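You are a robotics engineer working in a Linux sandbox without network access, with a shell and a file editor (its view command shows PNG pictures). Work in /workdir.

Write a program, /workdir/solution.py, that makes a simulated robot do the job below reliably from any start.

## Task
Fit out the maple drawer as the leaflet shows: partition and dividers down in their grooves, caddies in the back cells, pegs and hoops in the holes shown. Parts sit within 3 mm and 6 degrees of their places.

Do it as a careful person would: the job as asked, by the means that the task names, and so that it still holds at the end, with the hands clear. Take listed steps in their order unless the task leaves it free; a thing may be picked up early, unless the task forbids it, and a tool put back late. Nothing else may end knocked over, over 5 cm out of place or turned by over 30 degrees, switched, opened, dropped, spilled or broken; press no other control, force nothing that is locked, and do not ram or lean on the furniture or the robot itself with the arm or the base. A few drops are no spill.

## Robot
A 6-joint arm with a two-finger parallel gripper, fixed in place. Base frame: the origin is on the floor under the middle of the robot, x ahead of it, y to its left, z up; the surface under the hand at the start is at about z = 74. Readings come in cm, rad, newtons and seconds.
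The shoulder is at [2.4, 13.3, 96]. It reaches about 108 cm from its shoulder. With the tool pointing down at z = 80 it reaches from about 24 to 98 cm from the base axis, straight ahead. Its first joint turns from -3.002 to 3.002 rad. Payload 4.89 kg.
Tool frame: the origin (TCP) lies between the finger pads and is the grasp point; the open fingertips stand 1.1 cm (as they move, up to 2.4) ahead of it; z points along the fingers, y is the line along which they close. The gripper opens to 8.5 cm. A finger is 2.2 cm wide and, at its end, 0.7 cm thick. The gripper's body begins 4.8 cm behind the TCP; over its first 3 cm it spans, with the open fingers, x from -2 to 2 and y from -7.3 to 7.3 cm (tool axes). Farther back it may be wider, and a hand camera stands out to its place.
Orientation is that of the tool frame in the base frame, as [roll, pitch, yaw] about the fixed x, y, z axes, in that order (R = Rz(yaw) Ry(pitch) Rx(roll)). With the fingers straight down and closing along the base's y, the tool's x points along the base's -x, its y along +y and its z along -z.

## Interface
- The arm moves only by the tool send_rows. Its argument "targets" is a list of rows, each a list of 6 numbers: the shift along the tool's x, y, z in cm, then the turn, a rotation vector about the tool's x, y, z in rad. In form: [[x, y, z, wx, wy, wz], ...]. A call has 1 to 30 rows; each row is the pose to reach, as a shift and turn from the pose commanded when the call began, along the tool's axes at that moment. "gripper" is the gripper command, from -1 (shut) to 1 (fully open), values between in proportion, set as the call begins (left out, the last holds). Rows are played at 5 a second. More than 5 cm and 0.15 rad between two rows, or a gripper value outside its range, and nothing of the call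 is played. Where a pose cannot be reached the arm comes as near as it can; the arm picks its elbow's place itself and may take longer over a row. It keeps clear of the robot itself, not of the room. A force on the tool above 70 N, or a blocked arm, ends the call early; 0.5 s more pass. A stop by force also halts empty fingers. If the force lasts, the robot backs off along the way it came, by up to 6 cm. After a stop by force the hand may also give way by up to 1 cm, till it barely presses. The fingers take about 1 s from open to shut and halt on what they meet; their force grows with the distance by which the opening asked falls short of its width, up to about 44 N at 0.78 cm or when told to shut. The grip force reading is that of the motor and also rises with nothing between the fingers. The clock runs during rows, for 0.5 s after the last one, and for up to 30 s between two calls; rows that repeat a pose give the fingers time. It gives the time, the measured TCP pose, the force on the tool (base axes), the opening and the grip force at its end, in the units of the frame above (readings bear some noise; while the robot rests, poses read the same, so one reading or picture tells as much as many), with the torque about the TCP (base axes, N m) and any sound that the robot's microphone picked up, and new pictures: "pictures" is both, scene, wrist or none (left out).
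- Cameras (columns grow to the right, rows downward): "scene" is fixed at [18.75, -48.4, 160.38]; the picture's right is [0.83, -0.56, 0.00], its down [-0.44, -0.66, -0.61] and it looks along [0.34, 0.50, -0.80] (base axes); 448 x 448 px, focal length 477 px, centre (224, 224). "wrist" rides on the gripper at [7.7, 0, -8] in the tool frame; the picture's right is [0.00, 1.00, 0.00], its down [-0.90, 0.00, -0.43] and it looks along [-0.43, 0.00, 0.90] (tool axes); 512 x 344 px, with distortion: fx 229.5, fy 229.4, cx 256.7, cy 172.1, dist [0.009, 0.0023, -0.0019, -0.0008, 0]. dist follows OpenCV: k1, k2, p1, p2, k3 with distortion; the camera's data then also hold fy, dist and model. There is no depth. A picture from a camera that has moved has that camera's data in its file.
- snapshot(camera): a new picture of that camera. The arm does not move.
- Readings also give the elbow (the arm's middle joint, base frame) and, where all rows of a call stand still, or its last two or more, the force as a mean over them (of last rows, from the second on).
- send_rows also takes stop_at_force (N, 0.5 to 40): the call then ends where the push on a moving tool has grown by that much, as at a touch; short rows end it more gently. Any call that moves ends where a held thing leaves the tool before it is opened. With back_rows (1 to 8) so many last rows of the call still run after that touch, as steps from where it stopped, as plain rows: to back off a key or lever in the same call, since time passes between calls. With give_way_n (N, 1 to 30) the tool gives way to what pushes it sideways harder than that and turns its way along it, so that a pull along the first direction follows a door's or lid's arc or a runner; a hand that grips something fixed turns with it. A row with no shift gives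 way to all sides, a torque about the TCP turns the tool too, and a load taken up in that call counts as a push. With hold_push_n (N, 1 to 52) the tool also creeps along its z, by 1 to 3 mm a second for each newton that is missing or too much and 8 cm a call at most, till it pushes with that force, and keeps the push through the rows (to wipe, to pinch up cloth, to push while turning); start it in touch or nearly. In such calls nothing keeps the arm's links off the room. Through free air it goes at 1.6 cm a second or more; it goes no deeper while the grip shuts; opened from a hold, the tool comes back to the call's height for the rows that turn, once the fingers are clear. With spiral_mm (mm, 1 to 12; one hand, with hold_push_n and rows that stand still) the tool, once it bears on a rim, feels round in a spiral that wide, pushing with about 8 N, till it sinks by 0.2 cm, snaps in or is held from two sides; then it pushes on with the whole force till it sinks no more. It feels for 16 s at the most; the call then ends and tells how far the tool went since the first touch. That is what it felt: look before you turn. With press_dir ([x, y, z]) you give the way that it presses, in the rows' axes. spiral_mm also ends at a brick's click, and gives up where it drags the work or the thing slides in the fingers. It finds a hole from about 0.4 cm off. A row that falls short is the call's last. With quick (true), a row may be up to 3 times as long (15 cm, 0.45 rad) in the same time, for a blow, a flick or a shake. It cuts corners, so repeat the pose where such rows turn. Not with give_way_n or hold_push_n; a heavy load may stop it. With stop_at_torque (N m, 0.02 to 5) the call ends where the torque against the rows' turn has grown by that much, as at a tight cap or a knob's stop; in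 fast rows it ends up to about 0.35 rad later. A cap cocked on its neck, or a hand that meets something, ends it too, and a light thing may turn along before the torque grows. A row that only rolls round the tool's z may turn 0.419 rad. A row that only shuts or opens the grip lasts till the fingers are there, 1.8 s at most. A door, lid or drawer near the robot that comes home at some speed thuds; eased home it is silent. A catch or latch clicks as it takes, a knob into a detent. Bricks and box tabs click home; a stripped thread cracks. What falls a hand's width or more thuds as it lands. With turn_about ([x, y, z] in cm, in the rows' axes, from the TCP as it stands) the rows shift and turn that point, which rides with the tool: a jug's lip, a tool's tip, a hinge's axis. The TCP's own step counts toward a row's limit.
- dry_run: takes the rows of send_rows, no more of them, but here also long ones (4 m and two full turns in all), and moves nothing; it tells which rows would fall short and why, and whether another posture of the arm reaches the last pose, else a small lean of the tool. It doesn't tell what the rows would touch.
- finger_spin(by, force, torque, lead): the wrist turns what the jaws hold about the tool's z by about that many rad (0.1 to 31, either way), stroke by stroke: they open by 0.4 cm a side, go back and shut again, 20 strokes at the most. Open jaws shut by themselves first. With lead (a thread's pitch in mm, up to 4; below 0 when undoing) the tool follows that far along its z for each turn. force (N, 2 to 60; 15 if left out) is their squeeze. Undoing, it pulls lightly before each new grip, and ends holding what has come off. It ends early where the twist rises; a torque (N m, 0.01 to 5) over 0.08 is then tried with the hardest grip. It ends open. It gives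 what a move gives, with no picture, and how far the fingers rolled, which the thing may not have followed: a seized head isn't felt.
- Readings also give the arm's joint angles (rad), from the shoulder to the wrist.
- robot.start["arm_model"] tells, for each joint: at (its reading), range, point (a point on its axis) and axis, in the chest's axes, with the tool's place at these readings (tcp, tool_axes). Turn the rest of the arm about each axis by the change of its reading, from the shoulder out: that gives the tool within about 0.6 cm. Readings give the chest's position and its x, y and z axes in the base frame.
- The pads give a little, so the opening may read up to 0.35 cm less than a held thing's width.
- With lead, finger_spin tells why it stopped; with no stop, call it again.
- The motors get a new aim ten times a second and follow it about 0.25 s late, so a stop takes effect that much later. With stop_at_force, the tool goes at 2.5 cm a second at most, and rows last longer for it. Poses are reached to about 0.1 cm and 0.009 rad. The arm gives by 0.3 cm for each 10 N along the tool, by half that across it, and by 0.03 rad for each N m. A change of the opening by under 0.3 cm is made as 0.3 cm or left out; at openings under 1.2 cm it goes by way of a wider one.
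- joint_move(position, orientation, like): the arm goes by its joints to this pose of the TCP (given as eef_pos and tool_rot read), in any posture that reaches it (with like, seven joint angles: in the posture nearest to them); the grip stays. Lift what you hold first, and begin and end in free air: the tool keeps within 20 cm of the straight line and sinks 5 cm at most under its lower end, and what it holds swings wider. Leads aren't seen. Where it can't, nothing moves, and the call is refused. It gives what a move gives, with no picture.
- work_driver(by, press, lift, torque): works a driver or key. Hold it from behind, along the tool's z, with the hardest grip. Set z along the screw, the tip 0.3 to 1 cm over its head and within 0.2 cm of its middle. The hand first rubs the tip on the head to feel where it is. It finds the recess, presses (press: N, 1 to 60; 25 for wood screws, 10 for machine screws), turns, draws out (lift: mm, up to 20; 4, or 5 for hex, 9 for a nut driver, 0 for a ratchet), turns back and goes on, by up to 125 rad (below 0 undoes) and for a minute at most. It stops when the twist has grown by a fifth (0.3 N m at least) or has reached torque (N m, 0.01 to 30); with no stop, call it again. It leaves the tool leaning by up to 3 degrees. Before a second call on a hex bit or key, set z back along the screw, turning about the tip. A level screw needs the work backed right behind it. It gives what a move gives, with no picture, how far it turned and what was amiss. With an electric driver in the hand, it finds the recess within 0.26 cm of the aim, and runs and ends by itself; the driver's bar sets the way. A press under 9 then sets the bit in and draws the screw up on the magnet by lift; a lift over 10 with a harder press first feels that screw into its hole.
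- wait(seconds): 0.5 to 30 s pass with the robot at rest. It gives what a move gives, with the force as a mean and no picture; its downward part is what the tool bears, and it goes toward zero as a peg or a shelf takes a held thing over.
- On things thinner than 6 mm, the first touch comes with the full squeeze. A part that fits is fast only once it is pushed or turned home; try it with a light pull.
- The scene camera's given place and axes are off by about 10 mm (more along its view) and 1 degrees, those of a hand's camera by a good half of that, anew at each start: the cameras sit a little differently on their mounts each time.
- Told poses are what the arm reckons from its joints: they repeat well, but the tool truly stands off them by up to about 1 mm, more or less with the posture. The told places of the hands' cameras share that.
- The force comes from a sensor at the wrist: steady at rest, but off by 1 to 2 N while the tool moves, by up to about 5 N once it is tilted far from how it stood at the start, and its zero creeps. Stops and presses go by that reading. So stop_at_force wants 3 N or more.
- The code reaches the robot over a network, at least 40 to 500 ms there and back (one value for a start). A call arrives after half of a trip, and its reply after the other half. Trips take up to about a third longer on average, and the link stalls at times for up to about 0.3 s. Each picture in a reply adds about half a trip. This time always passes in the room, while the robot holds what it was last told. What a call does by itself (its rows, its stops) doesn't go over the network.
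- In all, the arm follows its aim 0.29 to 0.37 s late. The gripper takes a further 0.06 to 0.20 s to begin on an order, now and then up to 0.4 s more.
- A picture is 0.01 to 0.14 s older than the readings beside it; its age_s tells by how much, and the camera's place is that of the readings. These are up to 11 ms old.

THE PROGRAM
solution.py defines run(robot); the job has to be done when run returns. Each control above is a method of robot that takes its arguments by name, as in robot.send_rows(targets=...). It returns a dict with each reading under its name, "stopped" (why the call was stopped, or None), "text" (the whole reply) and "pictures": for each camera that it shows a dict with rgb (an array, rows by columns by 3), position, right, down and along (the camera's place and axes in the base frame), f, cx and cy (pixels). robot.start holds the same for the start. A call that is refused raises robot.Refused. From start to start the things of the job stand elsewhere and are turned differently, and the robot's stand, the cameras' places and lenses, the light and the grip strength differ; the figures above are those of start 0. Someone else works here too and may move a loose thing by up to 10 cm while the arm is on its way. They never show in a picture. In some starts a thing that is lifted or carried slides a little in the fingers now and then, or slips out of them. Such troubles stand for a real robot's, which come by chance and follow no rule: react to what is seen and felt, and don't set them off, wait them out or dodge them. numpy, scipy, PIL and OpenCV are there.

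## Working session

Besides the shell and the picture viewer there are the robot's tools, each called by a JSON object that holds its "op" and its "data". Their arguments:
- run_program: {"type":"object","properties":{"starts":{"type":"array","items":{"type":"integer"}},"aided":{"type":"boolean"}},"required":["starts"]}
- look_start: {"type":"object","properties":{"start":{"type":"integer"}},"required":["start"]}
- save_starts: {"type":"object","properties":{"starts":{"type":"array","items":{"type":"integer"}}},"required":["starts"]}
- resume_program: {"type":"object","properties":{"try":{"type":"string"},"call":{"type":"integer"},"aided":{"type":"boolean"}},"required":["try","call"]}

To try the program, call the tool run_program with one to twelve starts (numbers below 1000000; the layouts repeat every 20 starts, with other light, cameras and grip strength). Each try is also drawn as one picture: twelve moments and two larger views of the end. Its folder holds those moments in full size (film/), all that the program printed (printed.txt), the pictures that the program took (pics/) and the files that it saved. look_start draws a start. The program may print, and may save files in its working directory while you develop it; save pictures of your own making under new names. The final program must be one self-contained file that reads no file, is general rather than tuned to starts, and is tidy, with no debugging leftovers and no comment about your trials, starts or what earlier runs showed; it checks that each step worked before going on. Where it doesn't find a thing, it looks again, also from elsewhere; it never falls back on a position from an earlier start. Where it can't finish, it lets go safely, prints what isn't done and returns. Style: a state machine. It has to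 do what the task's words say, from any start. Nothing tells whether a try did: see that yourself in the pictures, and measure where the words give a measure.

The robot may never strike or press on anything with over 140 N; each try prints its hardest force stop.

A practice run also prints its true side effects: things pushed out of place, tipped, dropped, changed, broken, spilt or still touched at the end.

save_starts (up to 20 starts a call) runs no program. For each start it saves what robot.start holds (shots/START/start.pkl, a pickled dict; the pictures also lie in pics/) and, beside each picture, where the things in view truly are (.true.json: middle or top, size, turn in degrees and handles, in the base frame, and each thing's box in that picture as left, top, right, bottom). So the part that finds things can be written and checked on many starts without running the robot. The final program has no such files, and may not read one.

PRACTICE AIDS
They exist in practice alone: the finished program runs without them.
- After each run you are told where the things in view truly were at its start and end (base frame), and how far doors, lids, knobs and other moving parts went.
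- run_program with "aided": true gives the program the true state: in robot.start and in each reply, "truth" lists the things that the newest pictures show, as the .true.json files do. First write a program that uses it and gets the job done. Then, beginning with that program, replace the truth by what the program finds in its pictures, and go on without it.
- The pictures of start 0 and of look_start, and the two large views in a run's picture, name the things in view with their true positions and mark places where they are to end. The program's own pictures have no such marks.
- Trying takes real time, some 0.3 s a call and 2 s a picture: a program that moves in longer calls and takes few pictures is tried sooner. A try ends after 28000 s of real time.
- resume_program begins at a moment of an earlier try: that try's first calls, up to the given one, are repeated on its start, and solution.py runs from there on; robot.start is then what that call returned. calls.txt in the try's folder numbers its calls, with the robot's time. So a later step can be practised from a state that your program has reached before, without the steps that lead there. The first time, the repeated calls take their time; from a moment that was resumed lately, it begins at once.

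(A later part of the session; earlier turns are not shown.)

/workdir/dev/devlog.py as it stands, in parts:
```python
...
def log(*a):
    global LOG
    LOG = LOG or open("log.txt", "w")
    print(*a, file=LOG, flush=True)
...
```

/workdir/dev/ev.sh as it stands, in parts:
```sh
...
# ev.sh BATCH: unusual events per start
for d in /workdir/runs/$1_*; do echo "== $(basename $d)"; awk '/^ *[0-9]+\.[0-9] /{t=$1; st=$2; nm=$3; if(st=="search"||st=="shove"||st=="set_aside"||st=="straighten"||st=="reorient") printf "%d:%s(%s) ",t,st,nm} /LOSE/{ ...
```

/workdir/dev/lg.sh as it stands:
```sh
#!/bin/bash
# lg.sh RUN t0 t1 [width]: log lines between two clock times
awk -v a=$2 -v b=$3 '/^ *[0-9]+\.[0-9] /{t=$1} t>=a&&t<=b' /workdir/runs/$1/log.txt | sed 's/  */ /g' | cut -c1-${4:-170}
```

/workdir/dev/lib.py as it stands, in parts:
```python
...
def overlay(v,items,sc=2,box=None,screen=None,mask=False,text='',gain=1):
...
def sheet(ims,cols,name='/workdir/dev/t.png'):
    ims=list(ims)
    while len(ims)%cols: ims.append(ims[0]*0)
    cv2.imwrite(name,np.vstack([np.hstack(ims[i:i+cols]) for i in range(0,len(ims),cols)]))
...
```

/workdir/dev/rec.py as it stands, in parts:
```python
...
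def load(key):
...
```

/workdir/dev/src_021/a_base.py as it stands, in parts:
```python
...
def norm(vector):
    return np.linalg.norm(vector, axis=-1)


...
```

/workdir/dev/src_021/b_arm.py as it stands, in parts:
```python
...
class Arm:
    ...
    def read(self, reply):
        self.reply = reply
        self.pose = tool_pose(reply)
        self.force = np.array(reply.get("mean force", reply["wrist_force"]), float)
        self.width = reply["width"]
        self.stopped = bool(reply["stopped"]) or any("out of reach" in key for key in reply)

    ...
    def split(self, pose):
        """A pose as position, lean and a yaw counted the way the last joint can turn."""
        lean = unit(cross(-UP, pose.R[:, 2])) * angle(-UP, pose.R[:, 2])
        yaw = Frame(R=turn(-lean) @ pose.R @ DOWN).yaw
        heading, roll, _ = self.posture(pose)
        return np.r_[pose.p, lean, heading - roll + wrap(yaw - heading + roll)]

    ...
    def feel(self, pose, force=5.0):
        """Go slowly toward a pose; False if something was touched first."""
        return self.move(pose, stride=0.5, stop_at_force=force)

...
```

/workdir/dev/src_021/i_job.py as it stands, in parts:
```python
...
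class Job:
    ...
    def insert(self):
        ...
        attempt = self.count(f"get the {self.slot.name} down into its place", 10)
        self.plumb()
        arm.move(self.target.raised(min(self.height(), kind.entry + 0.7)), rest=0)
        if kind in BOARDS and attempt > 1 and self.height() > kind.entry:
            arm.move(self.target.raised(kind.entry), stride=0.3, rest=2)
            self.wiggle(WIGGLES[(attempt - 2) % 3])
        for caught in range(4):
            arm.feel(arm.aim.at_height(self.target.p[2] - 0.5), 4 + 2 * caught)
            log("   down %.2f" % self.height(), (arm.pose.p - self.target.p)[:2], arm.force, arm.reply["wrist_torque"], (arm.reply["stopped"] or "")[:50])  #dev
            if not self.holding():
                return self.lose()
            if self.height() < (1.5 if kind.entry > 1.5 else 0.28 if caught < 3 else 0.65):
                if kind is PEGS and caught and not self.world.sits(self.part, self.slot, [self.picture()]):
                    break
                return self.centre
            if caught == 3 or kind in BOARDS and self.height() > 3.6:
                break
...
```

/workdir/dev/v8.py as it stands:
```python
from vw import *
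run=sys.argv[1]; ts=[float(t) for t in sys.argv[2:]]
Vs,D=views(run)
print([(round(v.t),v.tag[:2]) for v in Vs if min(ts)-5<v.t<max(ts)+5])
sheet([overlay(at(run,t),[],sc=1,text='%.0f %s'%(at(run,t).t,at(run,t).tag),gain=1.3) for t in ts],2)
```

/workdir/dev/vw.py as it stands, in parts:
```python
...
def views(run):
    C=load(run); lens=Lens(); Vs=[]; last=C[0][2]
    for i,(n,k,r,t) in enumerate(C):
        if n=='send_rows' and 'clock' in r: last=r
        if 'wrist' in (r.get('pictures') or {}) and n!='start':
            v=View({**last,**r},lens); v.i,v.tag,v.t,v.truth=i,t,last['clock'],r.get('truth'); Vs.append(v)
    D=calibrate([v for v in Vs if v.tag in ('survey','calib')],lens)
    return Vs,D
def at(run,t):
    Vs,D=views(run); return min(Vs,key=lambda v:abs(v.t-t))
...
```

```bash
cd /workdir/dev; export OMP_NUM_THREADS=1 OPENBLAS_NUM_THREADS=1; cat vw.py | head -40; cat > q1.py <<'E'
from vw import *
import glob,re
# all stops of the descent in grasp
for d in sorted(glob.glob('/workdir/runs/0[12][0-9]_*')):
    run=d.split('/')[-1]
    if run[:3] not in ('019','020','021'): continue
    if not any('at pick' in l and 'stopped' in l for l in open(d+'/log.txt')): continue
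    C=load(run)
    for i,(n,kw,r,tag) in enumerate(C):
        if tag=='grasp' and n=='send_rows' and kw.get('stop_at_force') and r.get('stopped'):
            p=C[i-1][2]
            print(run,'%.0f'%r['clock'],len(kw['targets']),r['stopped'][:18],'w',r['width'],'before',p['wrist_force'],'after',r['wrist_force'],r['wrist_torque'],p['wrist_torque'],np.round(np.subtract(r['eef_pos'],p['eef_pos']),2),np.round(kw['targets'][-1][:3],2))
E
python q1.py
```

```text
from lib import *
import functools
@functools.lru_cache(None)
def views(run):
    C=load(run); lens=Lens(); Vs=[]; last=C[0][2]
    for i,(n,k,r,t) in enumerate(C):
        if n=='send_rows' and 'clock' in r: last=r
        if 'wrist' in (r.get('pictures') or {}) and n!='start':
            v=View({**last,**r},lens); v.i,v.tag,v.t,v.truth=i,t,last['clock'],r.get('truth'); Vs.append(v)
    D=calibrate([v for v in Vs if v.tag in ('survey','calib')],lens)
    return Vs,D
def at(run,t):
    Vs,D=views(run); return min(Vs,key=lambda v:abs(v.t-t))
def filled(D,n=15):
    W=World(); W.drawer=D
    for s in SLOTS[:n]:
        p=Part(s.kind,D@s.pose); p.slot=s; W.parts.append(p)
    return W
021_start142 353 7 stopped in row 5:  w 5.4 before [-0.2, -2.2, -3.4] after [-0.3, -1.4, -2.0] [0.08, 0.15, -0.07] [0.21, 0.19, -0.11] [-0.88 -0.18 -1.3 ] [ 0. -0.  3.]
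021_start142 860 8 stopped in row 5:  w 3.4 before [0.6, 0.8, -0.8] after [0.7, 0.8, -0.9] [-0.1, 0.07, 0.0] [-0.12, 0.07, 0.02] [ 0.03 -0.04 -1.39] [-0. -0.  3.]
021_start142 2261 8 stopped in row 8:  w 2.8 before [0.8, 1.4, 0.8] after [0.6, 0.5, 2.0] [-0.12, 0.05, -0.01] [-0.2, 0.11, -0.01] [ 0.32  0.93 -2.45] [-0.  0.  3.]
021_start146 2024 7 stopped in row 7:  w 3.99 before [0.3, 1.0, 0.4] after [0.0, 2.0, 0.8] [-0.23, 0.04, -0.01] [-0.17, 0.03, -0.02] [ 0.05 -0.04 -2.21] [0. 0. 3.]
021_start146 2085 7 stopped in row 7:  w 3.99 before [-0.3, 1.2, 0.7] after [0.5, 1.5, 1.7] [-0.2, 0.13, -0.01] [-0.2, -0.05, -0.03] [ 0.05  0.02 -2.18] [-0. -0.  3.]
021_start146 2148 8 stopped in row 8:  w 8.52 before [0.6, 0.9, 0.3] after [0.6, 1.7, 1.1] [-0.23, 0.07, -0.01] [-0.15, 0.07, 0.0] [-0.02 -0.04 -2.47] [-0.  0.  3.]
021_start146 2214 7 stopped in row 7:  w 8.52 before [0.4, 1.3, 0.3] after [1.2, 1.5, 1.7] [-0.23, 0.09, -0.02] [-0.18, 0.06, -0.01] [-0.01  0.02 -2.5 ] [-0. -0.  3.]
021_start147 489 7 stopped in row 6:  w 2.47 before [-0.4, 0.2, 1.1] after [0.5, 0.3, 1.0] [-0.02, 0.04, -0.03] [-0.01, -0.09, -0.01] [ 0.13  0.05 -1.63] [ 0. -0.  3.]
021_start147 530 7 stopped in row 6:  w 2.47 before [-0.3, 0.2, 0.8] after [-0.2, 0.4, 0.9] [-0.05, -0.04, -0.03] [-0.02, -0.07, -0.01] [ 0.17  0.05 -1.58] [-0. -0.  3.]
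```

```bash
cd /workdir/dev; export OMP_NUM_THREADS=1 OPENBLAS_NUM_THREADS=1; python v8.py 021_start147 484 489 530 628 636 669 675 756
```

```text
[(484, 'ap'), (489, 'gr'), (494, 'se'), (500, 'se'), (505, 'se'), (511, 'se'), (526, 'ap'), (530, 'gr'), (537, 'se'), (543, 'se'), (548, 'se'), (554, 'se'), (576, 'ap'), (582, 'gr'), (590, 'al'), (595, 'al'), (598, 'al'), (607, 're'), (613, 'ap'), (618, 'gr'), (628, 'al'), (633, 'al'), (636, 'al'), (670, 're'), (675, 'se'), (680, 'se'), (686, 'se'), (692, 'se'), (706, 'ap'), (711, 'gr'), (719, 'al'), (724, 'al'), (726, 'al'), (741, 're'), (756, 'ap'), (760, 'ap')]
```

View /workdir/dev/t.png

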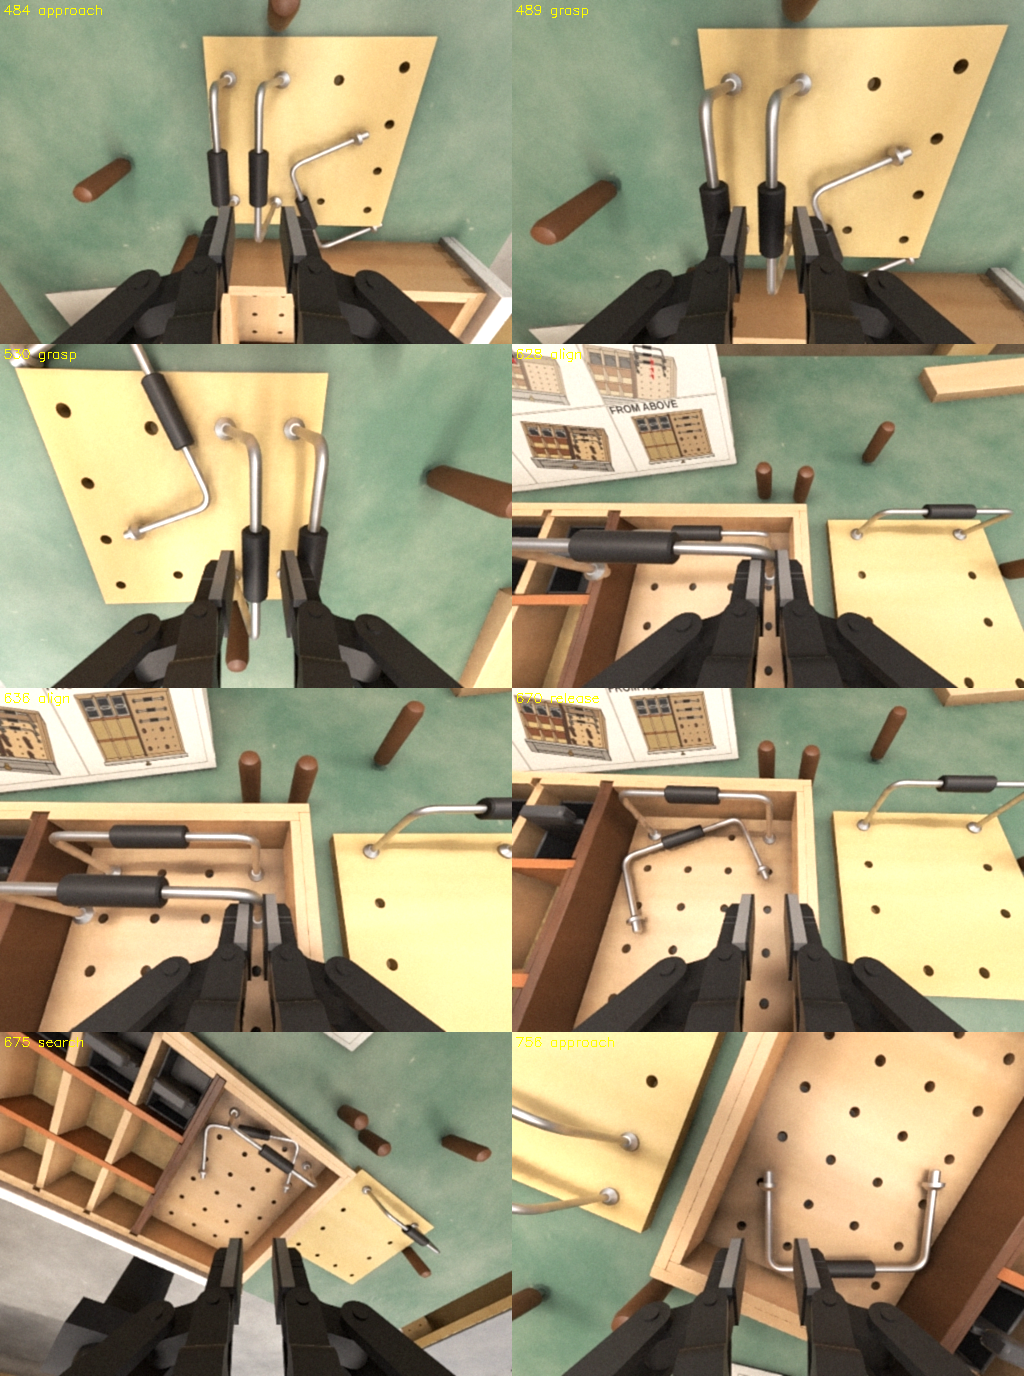

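```bash
cd /workdir; dev/lg.sh 021_start146 963 1400 150 | grep -v "sits\| or sup\|track board\|track leaflet\|drawer edges\|^ track peg\|^ track caddy\|^ off\|centre\|^ chose 0$\|^ searched\|^ find hoop False\|choose" | cut -c1-140 | head -100; echo =======; dev/lg.sh 021_start147 1460 1740 150 | grep -v "sits\| or sup\|track board\|track leaflet\|drawer edges\|^ track hoop\|^ track caddy\|^ off\|centre\|^ chose 0$\|^ searched\|choose" | cut -c1-130 | head -50; cat src/d_fit.py | sed -n 1,75p
```

```text
 963.4 carry hoop [67.14 -5.81 83.16] w 0.6
 968.8 set_aside hoop [ 49.4 -51.49 89.3 ] w 0.6
 held hoop *0.22 [-0. 0.06 0.05 -4.61] 0.13 [ 0.27 0.04 -0. 0.02] 0.21 [-0.09 0.06 0.2 0.19] 0.33 [ 0.16 0.07 -0.2 -86.06] err [0.01 0.33 1.
 held hoop *0.21 [-0.03 0.01 0.01 2.99] 0.17 [0.23 0.02 0. 0.33] 0.23 [-0.16 0.04 0.25 0.22] 0.27 [ -0.26 0.1 2.02 187.38] err [-0.01 0.17 1
 aside -0.17 [-0. -1. 0.] [ 0. 0.4 -0.8] stopped in row 8: the force on the tool changed by
 track hoop sup 0.60 col 0.98 n 764 step [-0.12 -0.03 0.08] 0.035 err [-0.05 -0.01 -0.08]
 chose 1 [72.91 -2.32 79.43] [ 0.39 0.92 -0.08] False
 chose 2 [72.91 -2.32 79.43] [ 0.39 0.92 -0.08] True
1000.5 approach hoop [ 55.33 -45.71 98.99] w 1.59
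 plan cost 7.49 grip [0.3 0.91 0.35] lean 0.44 open 3.4299999999999997 roll 0.50
 track hoop sup 0.52 col 0.79 n 195 step [-0. 0. -0.03] 0.003 err [-0.09 -0.12 0.01]
1010.0 grasp hoop [66.88 -5.71 85.98] w 3.39
 at pick [-0.02 -0.09 0.02 0.61 -3.26 3.22] 
 track hoop sup 0.46 col 0.33 n 184 step [-0. -0. -0.02] 0.005 err [-0.09 -0.13 -0.02]
 closed 1.47 step [-0.02 -0.1 0.04 0. -0.01 0. ]
1017.6 carry hoop [69.5 -4.59 80.09] w 1.47
1027.1 align hoop [ 59.9 -23.74 94.52] w 1.47
 held hoop *0.48 [ 0.15 0.05 0.07 -12.54] 0.47 [ 0.15 0.03 0.04 -3.45] 0.39 [0.1 0.2 0.1 0.5] 0.51 [ 0.21 0.05 0.05 -25.17] err [-0.12 -0.08
 held hoop *0.57 [ 0.07 0.06 -0. -12.58] 0.52 [-0.08 0.07 0.1 2.04] 0.56 [-0.08 0.12 0.09 0.83] 0.58 [ 0.1 0.06 -0.02 -18.84] err [-0.13 -0.
 held hoop *0.60 [ 0. -0.03 -0.02 -2.66] 0.63 [-0.07 -0.02 0.03 3.36] 0.47 [-0.04 0.14 0.09 -0.26] 0.60 [ 0.01 -0.03 -0.03 -3.6 ] err [-0.07
1034.0 insert hoop [ 60.05 -23.55 85.27] w 1.47
 down 0.04 [ 0.02 -0.04] [ 0.1 -0.3 -2.7] [-0.01, -0.48, 0.18] stopped in row 6: the force on the tool changed by
1038.0 release hoop [ 60.05 -23.56 83.19] w 1.47
 track hoop sup 0.64 col 0.41 n 174 step [ 0.15 0.04 -0. ] 0.019 err [ 0.05 0. -0.08]
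 chose 1 [66.58 -0.72 76.93] [ 0.02 -1. 0.01] False
 chose 2 [66.58 -0.72 76.93] [ 0.02 -1. 0.01] True
1041.6 approach hoop [ 54.79 -21.61 85.4 ] w 2.43
 plan cost 4.74 grip [ 4.2 -1.9 0. ] lean 0.02 open 2.6 roll -1.76
 track hoop sup 0.39 col 0.79 n 192 step [-0.01 0.07 -0.01] 0.036 err [-0.13 -0.09 0.01]
1049.6 grasp hoop [62.91 3.37 85.39] w 2.43
 at pick [ 0.05 0. -0.05 -0.17 -2.31 -0.26] 
 track hoop sup 0.49 col 0.17 n 133 step [ 0.03 -0.03 0.06] 0.029 err [-0.1 -0.05 0.02]
 closed 0.6 step [ 0.05 0.03 -0.04 -0.01 0.01 -0.02]
1056.6 carry hoop [62.78 3.58 78.81] w 0.6
1062.0 set_aside hoop [ 64.31 -39.75 88.48] w 0.6
 held hoop *0.62 [-0.04 0.09 0.03 3.67] 0.62 [-0.04 0.07 0. 0.4 ] 0.62 [-0.05 0.09 0.08 -0.39] 0.62 [-0.04 0.09 0.04 4.04] err [-0.15 -0.04 
 held hoop *0.55 [-0.01 -0. 0.07 2.3 ] 0.49 [ 0.08 0. -0. -0.15] 0.57 [-0.02 -0. 0.1 -0.41] 0.58 [ -0. -0.02 0.12 -32.5 ] err [-0.12 -0.01 -
 aside -0.24 [-0.01 -1. -0. ] [-0.1 0.3 -0.3] stopped in row 8: the force on the tool changed by
 track hoop sup 0.63 col 0.97 n 763 step [-0.02 -0.03 0.26] 0.009 err [-0.14 -0.07 0.07]
 chose 1 [ 67.96 -44.07 74.77] [-0. -1. -0.] True [ 50.95 -45.01 74.62] [ 0.03 -1. 0.01] True [ 61.05 -24. 79.02] [-0. 0. 1.] True
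1092.5 approach hoop [ 72.38 -43.8 98.94] w 1.59
 plan cost 11.09 grip [ 6.45 -1.95 -0.89] lean 0.72 open 2.6 roll -0.80
 track hoop sup 0.48 col 0.33 n 249 step [-0.01 -0.01 -0.07] 0.002 err [-0.15 -0.08 -0. ]
1103.1 grasp hoop [ 60.89 -37.56 81.63] w 2.61
 at pick [ 0. 0. -0.02 1.65 -0.23 1.31] 
 track hoop sup 0.48 col -0.34 n 201 step [-0. 0. -0.] 0.008 err [-0.15 -0.08 -0.03]
 closed 0.6 step [-0.01 0. -0.01 0. 0.01 0. ]
1110.2 carry hoop [ 65.18 -37.62 76.61] w 0.6
1120.3 align hoop [ 69.15 -7.16 100.23] w 0.6
 held hoop *0.24 [ 0.02 0.01 0.05 17.95] 0.30 [-0.57 0.02 -0. 0.24] 0.25 [-0.89 0.08 0.47 0.31] 0.42 [ -0.99 -0.04 0.45 233.86] err [ 0.08 -
 held hoop *0.22 [ 0.05 -0.01 0.03 4.8 ] 0.24 [ 0.6 0.03 0.02 -0.05] 0.21 [-0.19 0.04 0.39 -0.12] 0.31 [ 0.05 -0.08 0.24 259.96] err [ 0.13 
1125.4 insert hoop [69.15 -7.17 84.67] w 0.6
 down 0.17 [ 0.03 -0.02] [ 0.4 0.4 -2.1] [-0.03, -0.4, 0.06] stopped in row 6: the force on the tool changed by
1129.2 release hoop [69.2 -7.17 82.76] w 0.6
 LOSE [63.59 -7.13 87.76] None None
1133.0 search hoop [63.59 -7.13 87.76] w 1.59
 track hoop sup 0.72 col 0.77 n 321 step [-0.19 -0.03 0. ] 0.011 err [-0.14 -0.03 -0.08]
 chose 1 [ 50.95 -45.01 74.62] [ 0.03 -1. 0.01] True [75.88 -2.06 79.02] [0. 0. 1.] True [ 60.86 -24.03 79.02] [0. 0. 1.] True
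1152.9 approach hoop [ 73.39 -4.56 101.9 ] w 1.59
 plan cost 11.57 grip [ 6.45 -1.95 -0.89] lean 0.71 open 2.6 roll 2.46
 track hoop sup 0.47 col 0.24 n 249 step [ 0.01 0. -0.02] 0.008 err [-0.04 -0.01 -0.09]
1169.2 grasp hoop [ 57.91 -51.3 81.8 ] w 2.61
 at pick [ 0.01 -0.03 0.02 -1.12 -3.28 0.87] 
 track hoop sup 0.52 col -0.34 n 208 step [-0.01 0.01 0.02] 0.021 err [-0.05 -0.01 -0.03]
 closed 0.6 step [ 0.08 -0. 0.08 0.01 -0.01 -0.01]
1176.1 carry hoop [ 53.72 -51.45 76.77] w 0.6
 LOSE [68.97 -7.18 93.58] None None
1182.5 search hoop [68.97 -7.18 93.58] w 0.12
 track hoop sup 0.28 col -0.93 n 538 step [0.37 0.1 0. ] 0.037 err [ 0.23 0.07 -0.08]
 track hoop sup 0.41 col 0.81 n 652 step [-0.05 0.02 0.01] 0.036 err [ 0.13 -0.04 -0.07]
 find hoop True 0.55,0.70/0.2*
1202.0 search hoop [71.27 -9.46 98.94] w 0.12
 track hoop sup 0.48 col 0.00 n 178 step [0.21 0.29 0. ] 0.014 err [ 0.34 0.26 -0.07]
 track hoop sup 0.68 col 0.84 n 1169 step [ 0.02 0.04 -0.03] 0.010 err [-0.13 -0.04 -0.03]
1228.5 search hoop [ 61.76 -23.84 95.47] w 0.12
 track hoop sup 0.47 col 0.77 n 1158 step [-0.21 -0.24 0.01] 0.020 err [ 0.13 0.01 -0.06]
 track hoop sup 0.65 col 0.77 n 817 step [0.01 0.01 0.01] 0.002 err [-0.12 -0.03 -0.02]
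 find hoop True
 chose 1 [ 61.98 -23.93 79.08] [0. 0.27 0.96] True [75.83 -1.99 79.04] [ 0. -0. 1.] True
1271.7 approach hoop [ 50.36 57.08 107.94] w 0.12
 plan cost 0.94 grip [0. 0. 1.02] lean 0.27 open 3.4299999999999997 roll 1.03
 track hoop sup 0.66 col 0.79 n 158 step [ 0.04 0.01 -0.05] 0.003 err [-0.09 -0.03 -0.07]
1295.6 grasp hoop [ 65.02 -23.93 89.94] w 3.39
 at pick [-0.02 -0.08 0.02 -1.22 1.46 -0.82] 
 track hoop sup 0.73 col 0.56 n 149 step [-0.02 -0.02 0.04] 0.016 err [-0.06 -0.04 -0.04]
 closed 1.41 step [-0.04 -0.13 -0.01 -0.01 0. -0.01]
1302.5 carry hoop [ 63.31 -23.9 83.61] w 1.41
1307.3 align hoop [71.11 -0.73 94.71] w 1.41
 held hoop *0.67 [ 0.04 -0.08 0.01 -5.93] 0.67 [ 0.04 -0.08 0. -2.33] 0.63 [-0.02 -0.08 0.13 0.81] 0.67 [ 0.03 -0.08 0.04 -4.56] err [-0.12 
 held hoop *0.50 [ -0.08 -0.04 -0.02 -16.84] 0.41 [-0.62 -0.11 0. -0.16] 0.48 [-0.21 -0.04 0.19 -0.95] 0.50 [ -0.14 -0.04 0.07 -10.53] err [
 held hoop *0.39 [ -0.02 0. 0.02 -22.71] 0.36 [-0.59 -0.07 -0. -0.05] 0.39 [-0.18 -0. 0.23 -0.88] 0.47 [ -0.01 0.01 0.23 -72.55] err [ 0.16 
1314.1 insert hoop [71.31 -0.75 86.55] w 1.44
 down 1.17 [-0.01 -0.02] [-0.2 0.9 -0.9] [-0.13, -0.01, -0.04] stopped in row 3: the force on the tool changed by
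 down 0.99 [0.03 0.02] [ 0.1 0.6 -0.5] [-0.1, 0.01, -0.02] stopped in row 3: the force on the tool changed by
 down -0.53 [ 0.46 -0.34] [-0.1 0.6 -1. ] [-0.12, -0.01, -0.03] 
1338.6 release hoop [71.79 -0.74 83.96] w 1.41
 LOSE [72.09 -0.94 91.48] None None
1342.4 search hoop [72.09 -0.94 91.48] w 2.43
 track hoop sup 0.42 col 0.87 n 793 step [-0.36 0.33 -0.01] 0.016 err [-0.03 0.14 -0.06]
 find hoop True 0.65,0.62/0.1*
=======
1461.0 carry peg [ 88.38 -21.38 81.75] w 2.0
 DROPPED peg [67.47 -4.71 95.98] 5 10
 LOSE [67.47 -4.71 95.98] None None
1469.2 search peg [67.47 -4.71 95.98] w 0.0
 find peg False
 find peg False
 find peg True 0.47,0.92/0.1*
1492.7 search peg [75.27 -5.67 99. ] w 0.0
 find peg True 0.41,0.84/2.2*
1521.5 search peg [73.55 -8.72 95.7 ] w 0.0
 track peg sup 0.76 col 0.90 n 441 step [-0.01 -0.01 -0.01] 0.001 err [ 0.05 -0.08 -0.11]
 find peg False 0.40,0.39/29.6
 find peg False 0.51,0.71/75.9*
 chose 1 [42.04 79.72 78.54] [ 0.03 0.03 -1. ] False [ 71.65 -35.28 77.59] [ 0. -0. 1.] True
1569.5 approach peg [ 50.44 57.02 107.98] w 0.0
 plan cost 1.07 grip [0. 0. 0.25] lean 0.00 open 3.9699999999999998 roll -0.51
 track peg sup 0.87 col 0.95 n 94 step [0.01 0.07 0. ] 0.000 err [ 0.06 -0.01 -0.11]
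1587.0 grasp peg [ 71.58 -35.33 88.3 ] w 4.0
 at pick [-0.03 0.03 0.04 2.29 2.35 -2.18] 
 track peg sup 0.74 col 0.96 n 90 step [-0.01 -0.02 0.01] 0.000 err [ 0.05 -0.03 -0.1 ]
 closed 1.95 step [-0.02 0.01 0.03 0. 0. -0. ]
1595.2 carry peg [ 71.61 -35.23 81.76] w 1.95
1601.5 align peg [53.46 6.35 92.95] w 1.95
 held peg *0.70 [-0. -0.06 0. -0.74] 0.73 [ 0.05 -0.06 -0.01 -0.81] 0.70 [-0.1 -0.06 0.13 -0.25] err [ 0.08 -0.03 -0.1 ]
 held peg *0.56 [-0. 0.02 -0. -0.19] 0.48 [ 0.1 0.02 -0. -0.5 ] 0.61 [-0.07 0.02 0.13 -0.05] err [ 0.07 -0.03 -0.11]
1606.0 insert peg [53.53 6.4 85.24] w 1.95
 down -0.07 [-0. 0.01] [-1.5 0. 2. ] [-0.01, -0.29, 0.01] stopped in row 6: the force on the tool changed by
1610.2 release peg [53.52 6.41 83.03] w 1.95
 chose 1 [42.04 79.72 78.54] [ 0.03 0.03 -1. ] False
 chose 2 [42.04 79.72 78.54] [ 0.03 0.03 -1. ] True
1614.7 approach peg [53.47 6.42 90.58] w 2.83
 plan cost 8.59 grip [-1.84 0. -6.67] lean 1.29 open 3.9699999999999998 roll -2.21
 track peg sup 0.23 col -0.88 n 43 step [ 0.05 -0.1 0.09] 0.014 err [-11.38 73.18 -0.38]
 LOSE [36.06 72.82 83.95] None None
1638.9 search peg [36.06 72.82 83.95] w 3.95
1660.6 search peg [39.72 79.76 99.28] w 3.95
1686.1 search peg [42.25 78.78 94.62] w 3.95
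 find peg False 0.41,0.39/29.6
 find peg False 0.39,0.70/35.8
 find peg False 0.41,0.67/34.9
 find peg True
1733.5 search peg [ 50.44 57.1 108.06] w 3.95

def edge_strength(view, slopes, nx, ny):
    """How fast the colour changes along a normal, and how much that looks like an edge across it."""
    crossing = norm(slopes[..., :3] * nx + slopes[..., 3:6] * ny)
    running = norm(slopes[..., :3] * ny - slopes[..., 3:6] * nx)
    return crossing, np.maximum(crossing - 1.5 * running - view.grain, 0) / slopes[..., 6]


def edge_profile(view, pixels, normals, reach):
    """The edge strength at half-pixel steps along each point's normal."""
    steps = np.arange(-reach, reach + 0.1, 0.5)
    slopes = sample(view.slopes, pixels[:, None] + steps[:, None] * normals[:, None])
    return steps, *edge_strength(view, slopes, normals[:, :1, None], normals[:, 1:, None])


def seen_outline(view, shape, pose, screen):
    """The outline points that the view shows, in the shape's frame, with their pixels and normals."""
    eye = view.camera.p
    points, directions = shape.outline(pose.local(eye))
    world = pose(points)
    pixels = view.project(world)
    along = view.project(pose(points + 0.05 * directions)) - pixels
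    keep = view.shows(pixels) & (view.camera.local(world)[:, 2] > 3)
    keep &= norm(along) > 0.012 * view.focal[0] / norm(world - eye)
    keep[keep] = screen.first_hit(eye, world[keep]) >= 1
    return points[keep], pixels[keep], unit(along[keep])[:, ::-1] * [1, -1]


def edge_hits(views, shape, pose, screen, flatness=0.0):
    """For each outline point, from 0 to 1: how well it lies on an edge. With a flatness, only where it runs across."""
    hits = []
    for view in views:
        _, pixels, normals = seen_outline(view, shape, pose, screen)
        flat = np.abs(normals[:, 1]) >= flatness
        steps, crossing, strength = edge_profile(view, pixels[flat], normals[flat], 2.0)
        peak = crossing.argmax(1)
        hits += list(np.minimum(strength[np.arange(len(peak)), peak] / 0.04, 1) * (np.abs(steps[peak]) < 1.2))
    return np.array(hits)


def edge_support(views, shape, pose, screen=Solid()):
    """The share of a shape's outline that lies on edges of the pictures."""
    hits = edge_hits(views, shape, pose, screen)
    return hits.sum() / max(len(hits), 25)


def fit_edges(views, shape, pose, spread, reaches=(6, 3, 2), screen=Solid(), expected=None):
    """Move a shape till its outline lies on the pictures' edges.

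    `spread` is how far it is likely to be from the expected pose, along and about its own axes.
    """
    expected, spread = expected or pose, np.maximum(spread, 1e-4)
    for reach in reaches:
        slopes, offsets, weights = [np.zeros((0, 6))], [[]], [[]]
        for view in views:
            points, pixels, normals = seen_outline(view, shape, pose, screen)
            steps, crossing, strength = edge_profile(view, pixels, normals, reach + 0.5)
            before, here, after = crossing[:, :-2], crossing[:, 1:-1], crossing[:, 2:]
            merit = np.sqrt(strength[:, 1:-1]) * ((here > before) & (here >= after))
            merit *= np.exp(-0.7 * (steps[1:-1] / reach) ** 2)
            best = np.arange(len(points)), merit.argmax(1)
            fraction = (before - after)[best] / np.minimum((before - 2 * here + after)[best], -1e-6)
            offsets.append(steps[1:-1][best[1]] + 0.25 * np.clip(fraction, -1, 1))
            weights.append(np.minimum(merit[best] ** 2 / 0.06, 1))
            slopes.append(np.stack([((view.project(pose.nudged(step)(points)) - pixels) * normals).sum(1) / 1e-3
                                    for step in 1e-3 * np.eye(6)], 1))
        slopes, offsets, weights = map(np.concatenate, (slopes, offsets, weights))
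        step, pull = np.zeros(6), pose.step_to(expected)
        for scale in np.geomspace(reach, max(0.5, reach / 4), 6):
            trust = weights / (1 + ((offsets - slopes @ step) / scale) ** 2) ** 2
            step = np.linalg.solve((slopes.T * trust) @ slopes + np.diag(spread ** -2),
                                   (slopes.T * trust) @ offsets + pull / spread ** 2)
        pose = pose.nudged(step)
    return pose
```

```bash
cd /workdir; for d in runs/019_* runs/02[01]_*; do awk -v R=$(basename $d) '
/^ *[0-9]+\.[0-9] /{t=$1; st=$2; nm=$3}
/plan cost/{pl=$0; sub(/.*grip/,"",pl); sub(/open.*/,"",pl)}
/closed/{ if(nm=="hoop" && pl !~ /0\. +0\. +1\.02\] lean 0\.0/){on=1; printf "\n%s %d %s w%s |",substr(R,10),t,pl,$2} else on=0}
on && /held hoop/{s=$0; gsub(/\[[^]]*\]/,"",s); gsub(/ +/," ",s); sub(/ held hoop /,"",s); sub(/ err.*/,"",s); e=$0; sub(/.*err/,"",e); gsub(/ +/," ",e); last=s e}
on && / insert /{printf " {%s}",last}
on && /^ *down/{printf " d%s",$2}
on && /set_aside/{printf " aside"}
on && /LOSE/{printf " LOSE(%s)",st; on=0}
on && /choose/{printf " ok"; on=0}
' $d/log.txt; done | cut -c1-250; echo
```

```text
131 467  [ 6.45  1.9  -3.  ] lean 0.25  w0.6 | LOSE(carry)
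131 519  [-6.45 -2.11 -1.09] lean 0.70  w0.6 | {*0.70 0.68 0.69 0.73 [0. 0. 0.]} d-0.13 ok
137 932  [-6.45  1.09 -1.3 ] lean 0.60  w0.6 | {*0.55 0.62 0.55 0.57 [-0.09 -0.21 -1.86]} d-0.49 LOSE(release)
138 530  [0.   1.   1.46] lean 0.17  w1.48 | {*0.43 0.46 0.34 0.44 [ 0.03 -0.07 -0.07]} d0.85 d-0.15 ok
138 639  [ 6.45  1.88 -4.37] lean 0.72  w0.59 | ok
139 626  [-6.45 -1.88 -1.97] lean 0.51  w0.6 | LOSE(carry)
139 717  [ 6.45  1.88 -1.97] lean 0.51  w0.6 | {*0.65 0.42 0.65 0.65 [-0.09 0.11 -0.2 ]} d-0.19 ok
140 614  [-0.3   0.77  0.61] lean 0.69  w1.49 | {*0.44 0.39 0.41 0.46 [-0.06 0.02 -0.02]} d0.93 d-0.01 ok
141 754  [-6.45  2.15 -5.4 ] lean 0.36  w0.59 | LOSE(carry)
141 831  [ 6.45  2.15 -5.4 ] lean 0.15  w0.59 | LOSE(carry)
141 967  [ 6.45  2.15 -5.4 ] lean 0.15  w0.0 | LOSE(grasp)
141 1042  [-6.45 -2.15 -5.4 ] lean 0.15  w0.59 | LOSE(carry)
142 433  [0.   0.52 1.69] lean 0.03  w1.48 | {*0.62 0.71 0.60 0.64 [-0.05 -0.15 -0.04]} d0.09 ok
142 471  [0.   0.52 1.69] lean 0.30  w1.48 | {*0.63 0.62 0.61 [-0.02 -0.1 -0.04]} d0.00 ok
142 499  [0.   0.52 1.69] lean 0.30  w1.48 | {*0.66 0.65 0.63 [-0.05 -0.14 -0.15]} d-0.10 ok
142 526  [0.   0.52 1.69] lean 0.30  w1.48 | {*0.69 0.63 0.63 [-0.03 -0.13 -0.03]} d-0.01 ok
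142 554  [0.   0.52 1.69] lean 0.30  w1.48 | {*0.65 0.62 0.60 [-0.03 -0.13 -0.1 ]} d-0.05 ok
142 584  [-0.52  0.5   1.62] lean 0.42  w1.48 | {*0.65 0.63 0.70 [-0.02 -0.19 -0.09]} d-0.02 ok
142 612  [0.   0.52 1.69] lean 0.30  w1.48 | {*0.66 0.63 0.65 [-0.01 -0.16 -0.04]} d-0.04 ok
142 639  [0.   0.52 1.69] lean 0.30  w1.48 | {*0.60 0.58 0.60 [ 0. -0.08 -0.1 ]} d-0.02 ok
142 667  [0.   0.52 1.69] lean 0.30  w1.48 | {*0.62 0.60 0.62 [-0.09 -0.13 -0.07]} d-0.06 ok
142 695  [-0.52  0.5   1.62] lean 0.42  w1.48 | {*0.61 0.68 0.66 [-0.02 -0.15 -0.03]} d-0.00 ok
142 723  [0.   0.52 1.69] lean 0.30  w1.48 | {*0.65 0.63 0.60 [-0.06 -0.05 -0.05]} ok
142 1002  [0.   0.3  0.98] lean 0.58  w1.48 | {*0.57 0.52 0.54 0.55 [ 0.07 -0.07 -0.01]} d-0.10 ok
143 424  [0.   0.   1.02] lean 0.35  w1.44 | {*0.70 0.61 0.56 0.70 [-0.09 0.05 -0.18]} d-0.08 ok
143 555  [4.2 1.9 0. ] lean 0.05  w0.61 | aside ok
143 610  [-6.45  1.95 -0.89] lean 0.73  w0.61 | {*0.10 0.13 0.09 0.18 [ 0.2 -0.15 -0.15]} d0.99 d0.85 d0.34 d0.24 LOSE(release)
143 698  [0.   0.   1.77] lean 0.31  w1.44 | {*0.45 0.33 0.47 0.57 [0.05 0.14 0.05]} d1.00 d0.95 d-0.11 ok
144 430  [ 0.   -0.3   0.98] lean 0.03  w1.48 | {*0.55 0.55 0.56 0.61 [-0.06 -0.08 -0.06]} d-0.07 ok
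144 456  [ 0.   -0.3   0.98] lean 0.02  w1.48 | LOSE(carry)
144 553  [-4.2  1.9  0. ] lean 0.01  w0.59 | aside ok
144 698  [-6.45  2.11 -1.09] lean 0.63  w0.59 |
146 439  [0.   0.   1.02] lean 0.27  w1.44 | {*0.69 0.62 0.62 0.68 [-0.05 -0.02 -0.1 ]} d0.58 d0.52 d-0.46 ok
146 566  [ 0.   -0.58  0.85] lean 1.12  w1.47 | {*0.43 0.26 0.41 0.44 [-0.13 -0. 0.07]} d1.17 d1.15 d0.89 d0.86 {*0.17 0.21 0.22 [-0.17 -0.05 -0.11]} d1.17 d1.06 d0.89 d0.87 {*0.31 0.21 0.26 0.42 [-0.56 -0.11 -0.03]} d1.02 d0.95 d0.77 d0.74 {*0.43 0.
146 810  [ 6.45 -1.76 -1.05] lean 0.70  w0.6 | {*0.22 0.23 0.15 0.28 [ 0.18 -0.03 -1.23]} d0.61 d0.11 LOSE(release)
146 884  [ 0.   -0.52  1.69] lean 0.06  w1.47 | {*0.29 0.29 0.27 0.43 [ 0.09 0.01 -1.29]} d-0.38 LOSE(release)
146 956  [ 6.45 -1.9  -5.4 ] lean 0.26  w0.6 | aside ok
146 1010  [0.3  0.91 0.35] lean 0.44  w1.47 | {*0.60 0.63 0.47 0.60 [-0.07 -0.07 0.04]} d0.04 ok
146 1049  [ 4.2 -1.9  0. ] lean 0.02  w0.6 | aside ok
146 1103  [ 6.45 -1.95 -0.89] lean 0.72  w0.6 | {*0.22 0.24 0.21 0.31 [ 0.13 -0.03 -1.22]} d0.17 LOSE(release)
146 1169  [ 6.45 -1.95 -0.89] lean 0.71  w0.6 | LOSE(carry)
146 1295  [0.   0.   1.02] lean 0.27  w1.41 | {*0.39 0.36 0.39 0.47 [ 0.16 -0.07 -0.17]} d1.17 d0.99 d-0.53 LOSE(release)
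146 1454  [0.   0.   1.77] lean 0.00  w1.47 | {*0.26 0.33 0.33 [-0.14 -0.02 -0.15]} d1.84 d1.81 d0.67 d0.62 LOSE(release)
147 576  [ 6.45 -1.09 -1.3 ] lean 0.43  w0.6 | {*0.53 0.50 0.53 0.60 [ 0.06 -0.06 -0.11]} d-0.09 ok
147 612  [ 6.45 -1.76 -1.05] lean 0.58  w0.6 | {*0.58 0.39 0.61 0.57 [ 0.22 0.04 -0.17]} d0.64 d0.59 d0.14 LOSE(release)
147 1081  [ 0.   -0.3   0.98] lean 0.30  w1.48 | {*0.56 0.29 0.59 [-0. -0.02 0.03]} d-0.03 ok
148 439  [-0.3   0.91  0.35] lean 0.82  w1.48 | {*0.57 0.31 0.47 0.57 [0.04 0.08 0.02]} d0.10 ok
148 609  [-0.52 -0.5   1.62] lean 0.31  w1.48 | {*0.45 0.40 0.42 0.45 [-2.22 -0.06 -0.71]} d-0.35 LOSE(release)
148 848  [4.2 1.9 0. ] lean 0.02  w0.6 | aside ok
148 900  [0.   0.3  0.98] lean 0.07  w1.48 | {*0.61 0.31 0.44 0.65 [-0.01 -0.06 -0.05]} d-0.10 ok
148 937  [ 6.45  2.25 -1.31] lean 0.55  w0.6 | {0.32 *0.47 0.35 0.46 [-0.14 -0.15 0.43]} d0.79 d0.58 d0.23 LOSE(release)
148 1011  [0.   0.   1.02] lean 0.31  w1.45 | {*0.71 0.68 0.68 0.71 [ 0.01 0.08 -0.21]} d-0.14 ok
149 502  [ 6.45 -1.09 -1.3 ] lean 0.07  w0.59 | {*0.64 0.51 0.67 0.64 [-0.13 0.09 -0.12]} d-0.19 ok
149 578  [0.   0.   1.02] lean 0.26  w1.4 | {*0.69 0.67 0.64 0.69 [-0.06 0.19 -0.14]} d-0.14 ok
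```

```bash
cd /workdir/dev; export OMP_NUM_THREADS=1 OPENBLAS_NUM_THREADS=1; cat > q2.py <<'E'
from vw import *
ims=[]
for run,ts in (('021_start146',(1107,1120,1125,815,832,837)),('021_start143',(614,628)),('021_start148',(941,954))):
    for t in ts:
        v=at(run,t); ims.append(overlay(v,[],sc=1,text='%s %.0f %s'%(run[-3:],v.t,v.tag),gain=1.3))
        T=v.truth; T=T['things'] if isinstance(T,dict) else T
        print(run,round(v.t),v.tag,v.tool.p,[{k:x[k] for k in x if k not in('name','box')} for x in T or [] if 'hoop' in x['name'] and norm(np.array(x['centre'])-v.tool.p)<11])
    views.cache_clear()
sheet(ims,2)
E
python q2.py | cut -c1-330
```

```text
021_start146 1108 grasp [ 65.19 -37.62  76.63] [{'centre': [68.1, -44.0, 74.7], 'size': [14.4, 1.5, 8.9], 'yaw': -91.0, 'tilt': 90, 'foot_top_z': [74.0, 75.5]}]
021_start146 1120 align [ 69.15  -7.16 100.23] [{'centre': [75.4, -2.3, 97.2], 'size': [14.4, 1.5, 8.9], 'yaw': 50.0, 'tilt': 1, 'foot_top_z': [92.6, 101.7]}]
021_start146 1125 align [69.15 -7.17 84.67] [{'centre': [75.4, -2.3, 81.6], 'size': [14.4, 1.5, 8.9], 'yaw': 50.0, 'tilt': 1, 'foot_top_z': [77.0, 86.1]}]
021_start146 816 grasp [66.97  6.88 82.86] [{'centre': [66.7, -0.8, 80.8], 'size': [14.4, 1.5, 8.9], 'yaw': 63.0, 'tilt': 73, 'foot_top_z': [75.7, 85.8]}, {'centre': [71.6, -0.7, 79.8], 'size': [14.4, 1.5, 8.9], 'yaw': -90.0, 'tilt': 6, 'foot_top_z': [75.3, 84.4]}, {'centre': [70.9, 1.2, 81.0], 'size': [14.4, 1.5, 8.9], 'yaw': 1
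021_start146 832 align [69.28 -7.15 99.24] [{'centre': [71.1, -4.1, 94.2], 'size': [14.4, 1.5, 8.9], 'yaw': -149.0, 'tilt': 88, 'foot_top_z': [87.0, 101.4]}, {'centre': [71.2, -0.7, 96.6], 'size': [14.4, 1.5, 8.9], 'yaw': -93.0, 'tilt': 5, 'foot_top_z': [92.0, 101.2]}]
021_start146 837 align [69.36 -7.15 84.69] [{'centre': [73.0, -2.8, 79.4], 'size': [14.4, 1.5, 8.9], 'yaw': -58.0, 'tilt': 94, 'foot_top_z': [75.5, 83.2]}, {'centre': [66.7, -0.7, 77.0], 'size': [14.4, 1.5, 8.9], 'yaw': -90.0, 'tilt': 90, 'foot_top_z': [76.3, 77.8]}, {'centre': [71.1, -0.7, 83.1], 'size': [14.4, 1.5, 8.9], 'yaw'
021_start143 614 grasp [ 52.43 -42.39  76.62] [{'centre': [59.1, -44.9, 74.7], 'size': [14.4, 1.5, 8.9], 'yaw': -45.0, 'tilt': 90, 'foot_top_z': [74.0, 75.5]}]
021_start143 628 align [60.79 -7.15 97.46] [{'centre': [65.8, -1.3, 94.5], 'size': [14.4, 1.5, 8.9], 'yaw': 63.0, 'tilt': 1, 'foot_top_z': [90.0, 99.1]}]
021_start148 942 grasp [ 64.42 -32.44  76.96] [{'centre': [61.9, -38.9, 74.7], 'size': [14.4, 1.5, 8.9], 'yaw': 90.0, 'tilt': 90, 'foot_top_z': [74.0, 75.5]}]
021_start148 954 align [ 73.89 -22.47  83.59] [{'centre': [76.4, -28.9, 80.9], 'size': [14.4, 1.5, 8.9], 'yaw': 92.0, 'tilt': 1, 'foot_top_z': [76.4, 85.5]}]
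```

View /workdir/dev/t.png

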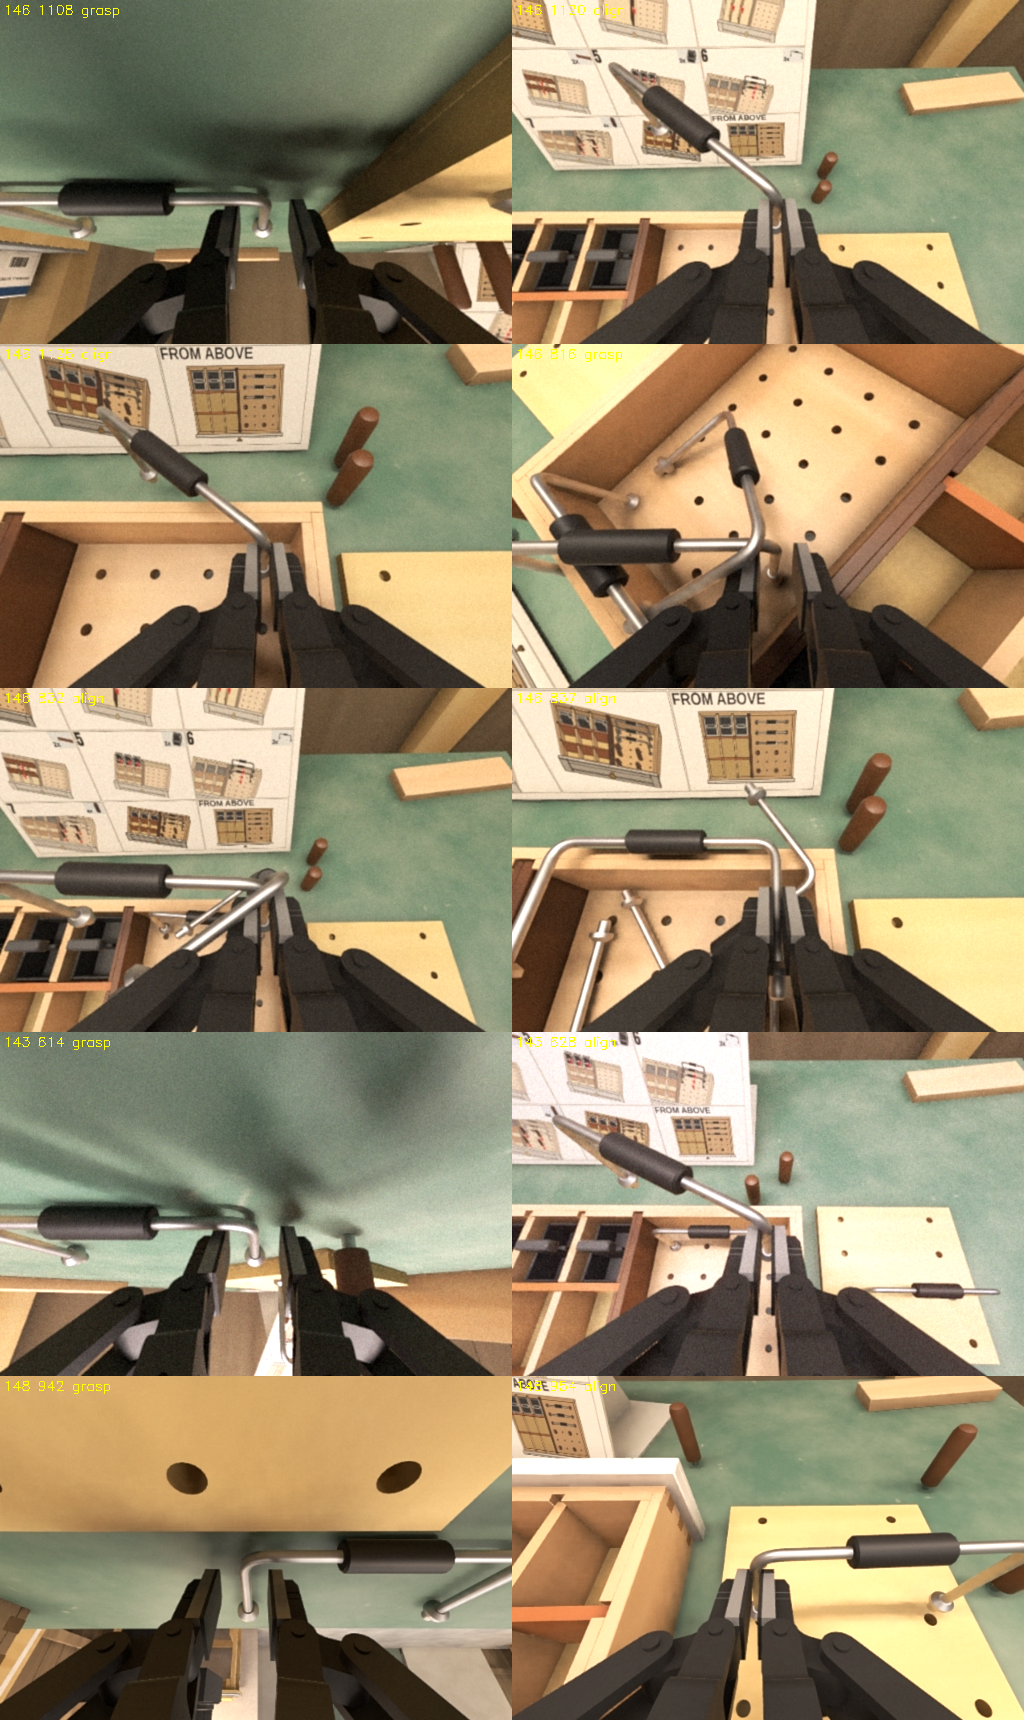

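```bash
cd /workdir/dev; export OMP_NUM_THREADS=1 OPENBLAS_NUM_THREADS=1; cat ed.py; grep -n "expected" ../src/*.py | grep -v "^../src/d_fit"; sed -n 20,106p ../src/a_base.py
```

```text
def sub(f,*pairs):
    f='/workdir/src/'+f+'.py' if '/' not in f else f
    s=open(f).read()
    for a,b in pairs:
        assert s.count(a)==1,(f,a,s.count(a))
        s=s.replace(a,b)
    open(f,'w').write(s)
def cut(f,a,b,new):
    f='/workdir/src/'+f+'.py' if '/' not in f else f
    s=open(f).read(); assert s.count(a)==1,(a,s.count(a)); i=s.index(a); j=s.index(b,i+1) if b else len(s)
    open(f,'w').write(s[:i]+new+s[j:])
DOWN = np.diag([-1.0, 1.0, -1.0])
UP = np.array([0.0, 0.0, 1.0])
RANDOM = np.random.default_rng(1)


def turn(vector):
    return cv2.Rodrigues(np.array(vector, float))[0]


def turn_vector(matrix):
    return Rotation.from_matrix(matrix).as_rotvec()


def spin(yaw):
    return turn([0, 0, yaw])


def wrap(yaw):
    return (yaw + np.pi) % (2 * np.pi) - np.pi


def norm(vector):
    return np.linalg.norm(vector, axis=-1)


def unit(vector):
    return vector / np.maximum(norm(vector), 1e-9)[..., None]


def cross(a, b):
    return np.array([a[1] * b[2] - a[2] * b[1], a[2] * b[0] - a[0] * b[2], a[0] * b[1] - a[1] * b[0]])


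def angle(a, b):
    return np.arctan2(norm(cross(a, b)), a @ b)


class Frame:
    """A rigid pose. `a @ b` chains two poses and `a(points)` maps points out of the frame."""

    def __init__(self, p=(0, 0, 0), R=np.eye(3)):
        self.p, self.R = np.array(p, float), np.array(R, float)

    def __call__(self, points):
        return np.asarray(points, float) @ self.R.T + self.p

    def __matmul__(self, other):
        return Frame(self(other.p), self.R @ other.R)

    def inverse(self):
        return Frame(-self.p @ self.R, self.R.T)

    def local(self, points):
        return (np.asarray(points, float) - self.p) @ self.R

    def shifted(self, shift):
        return Frame(self.p + shift, self.R)

    def raised(self, rise):
        return self.shifted(rise * UP)

    def at_height(self, z):
        return self.raised(z - self.p[2])

    def backed(self, way):
        return self.shifted(-way * self.R[:, 2])

    def nudged(self, step):
        """This pose after a shift and a turn (six numbers) along its own axes."""
        return self @ Frame(step[:3], turn(step[3:]))

    def step_to(self, other):
        return np.r_[self.local(other.p), turn_vector(self.R.T @ other.R)]

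    @property
    def yaw(self):
        return np.arctan2(self.R[1, 0], self.R[0, 0])


def level(x, y, z, yaw=0.0):
    return Frame([x, y, z], spin(yaw))


def hand_axes(yaw=0.0, pitch=0.0, roll=0.0):
    """Tool axes; at zero the fingers point down, with the camera on the side of the robot."""
    return spin(yaw) @ turn([0, pitch, 0]) @ turn([roll, 0, 0]) @ DOWN
```

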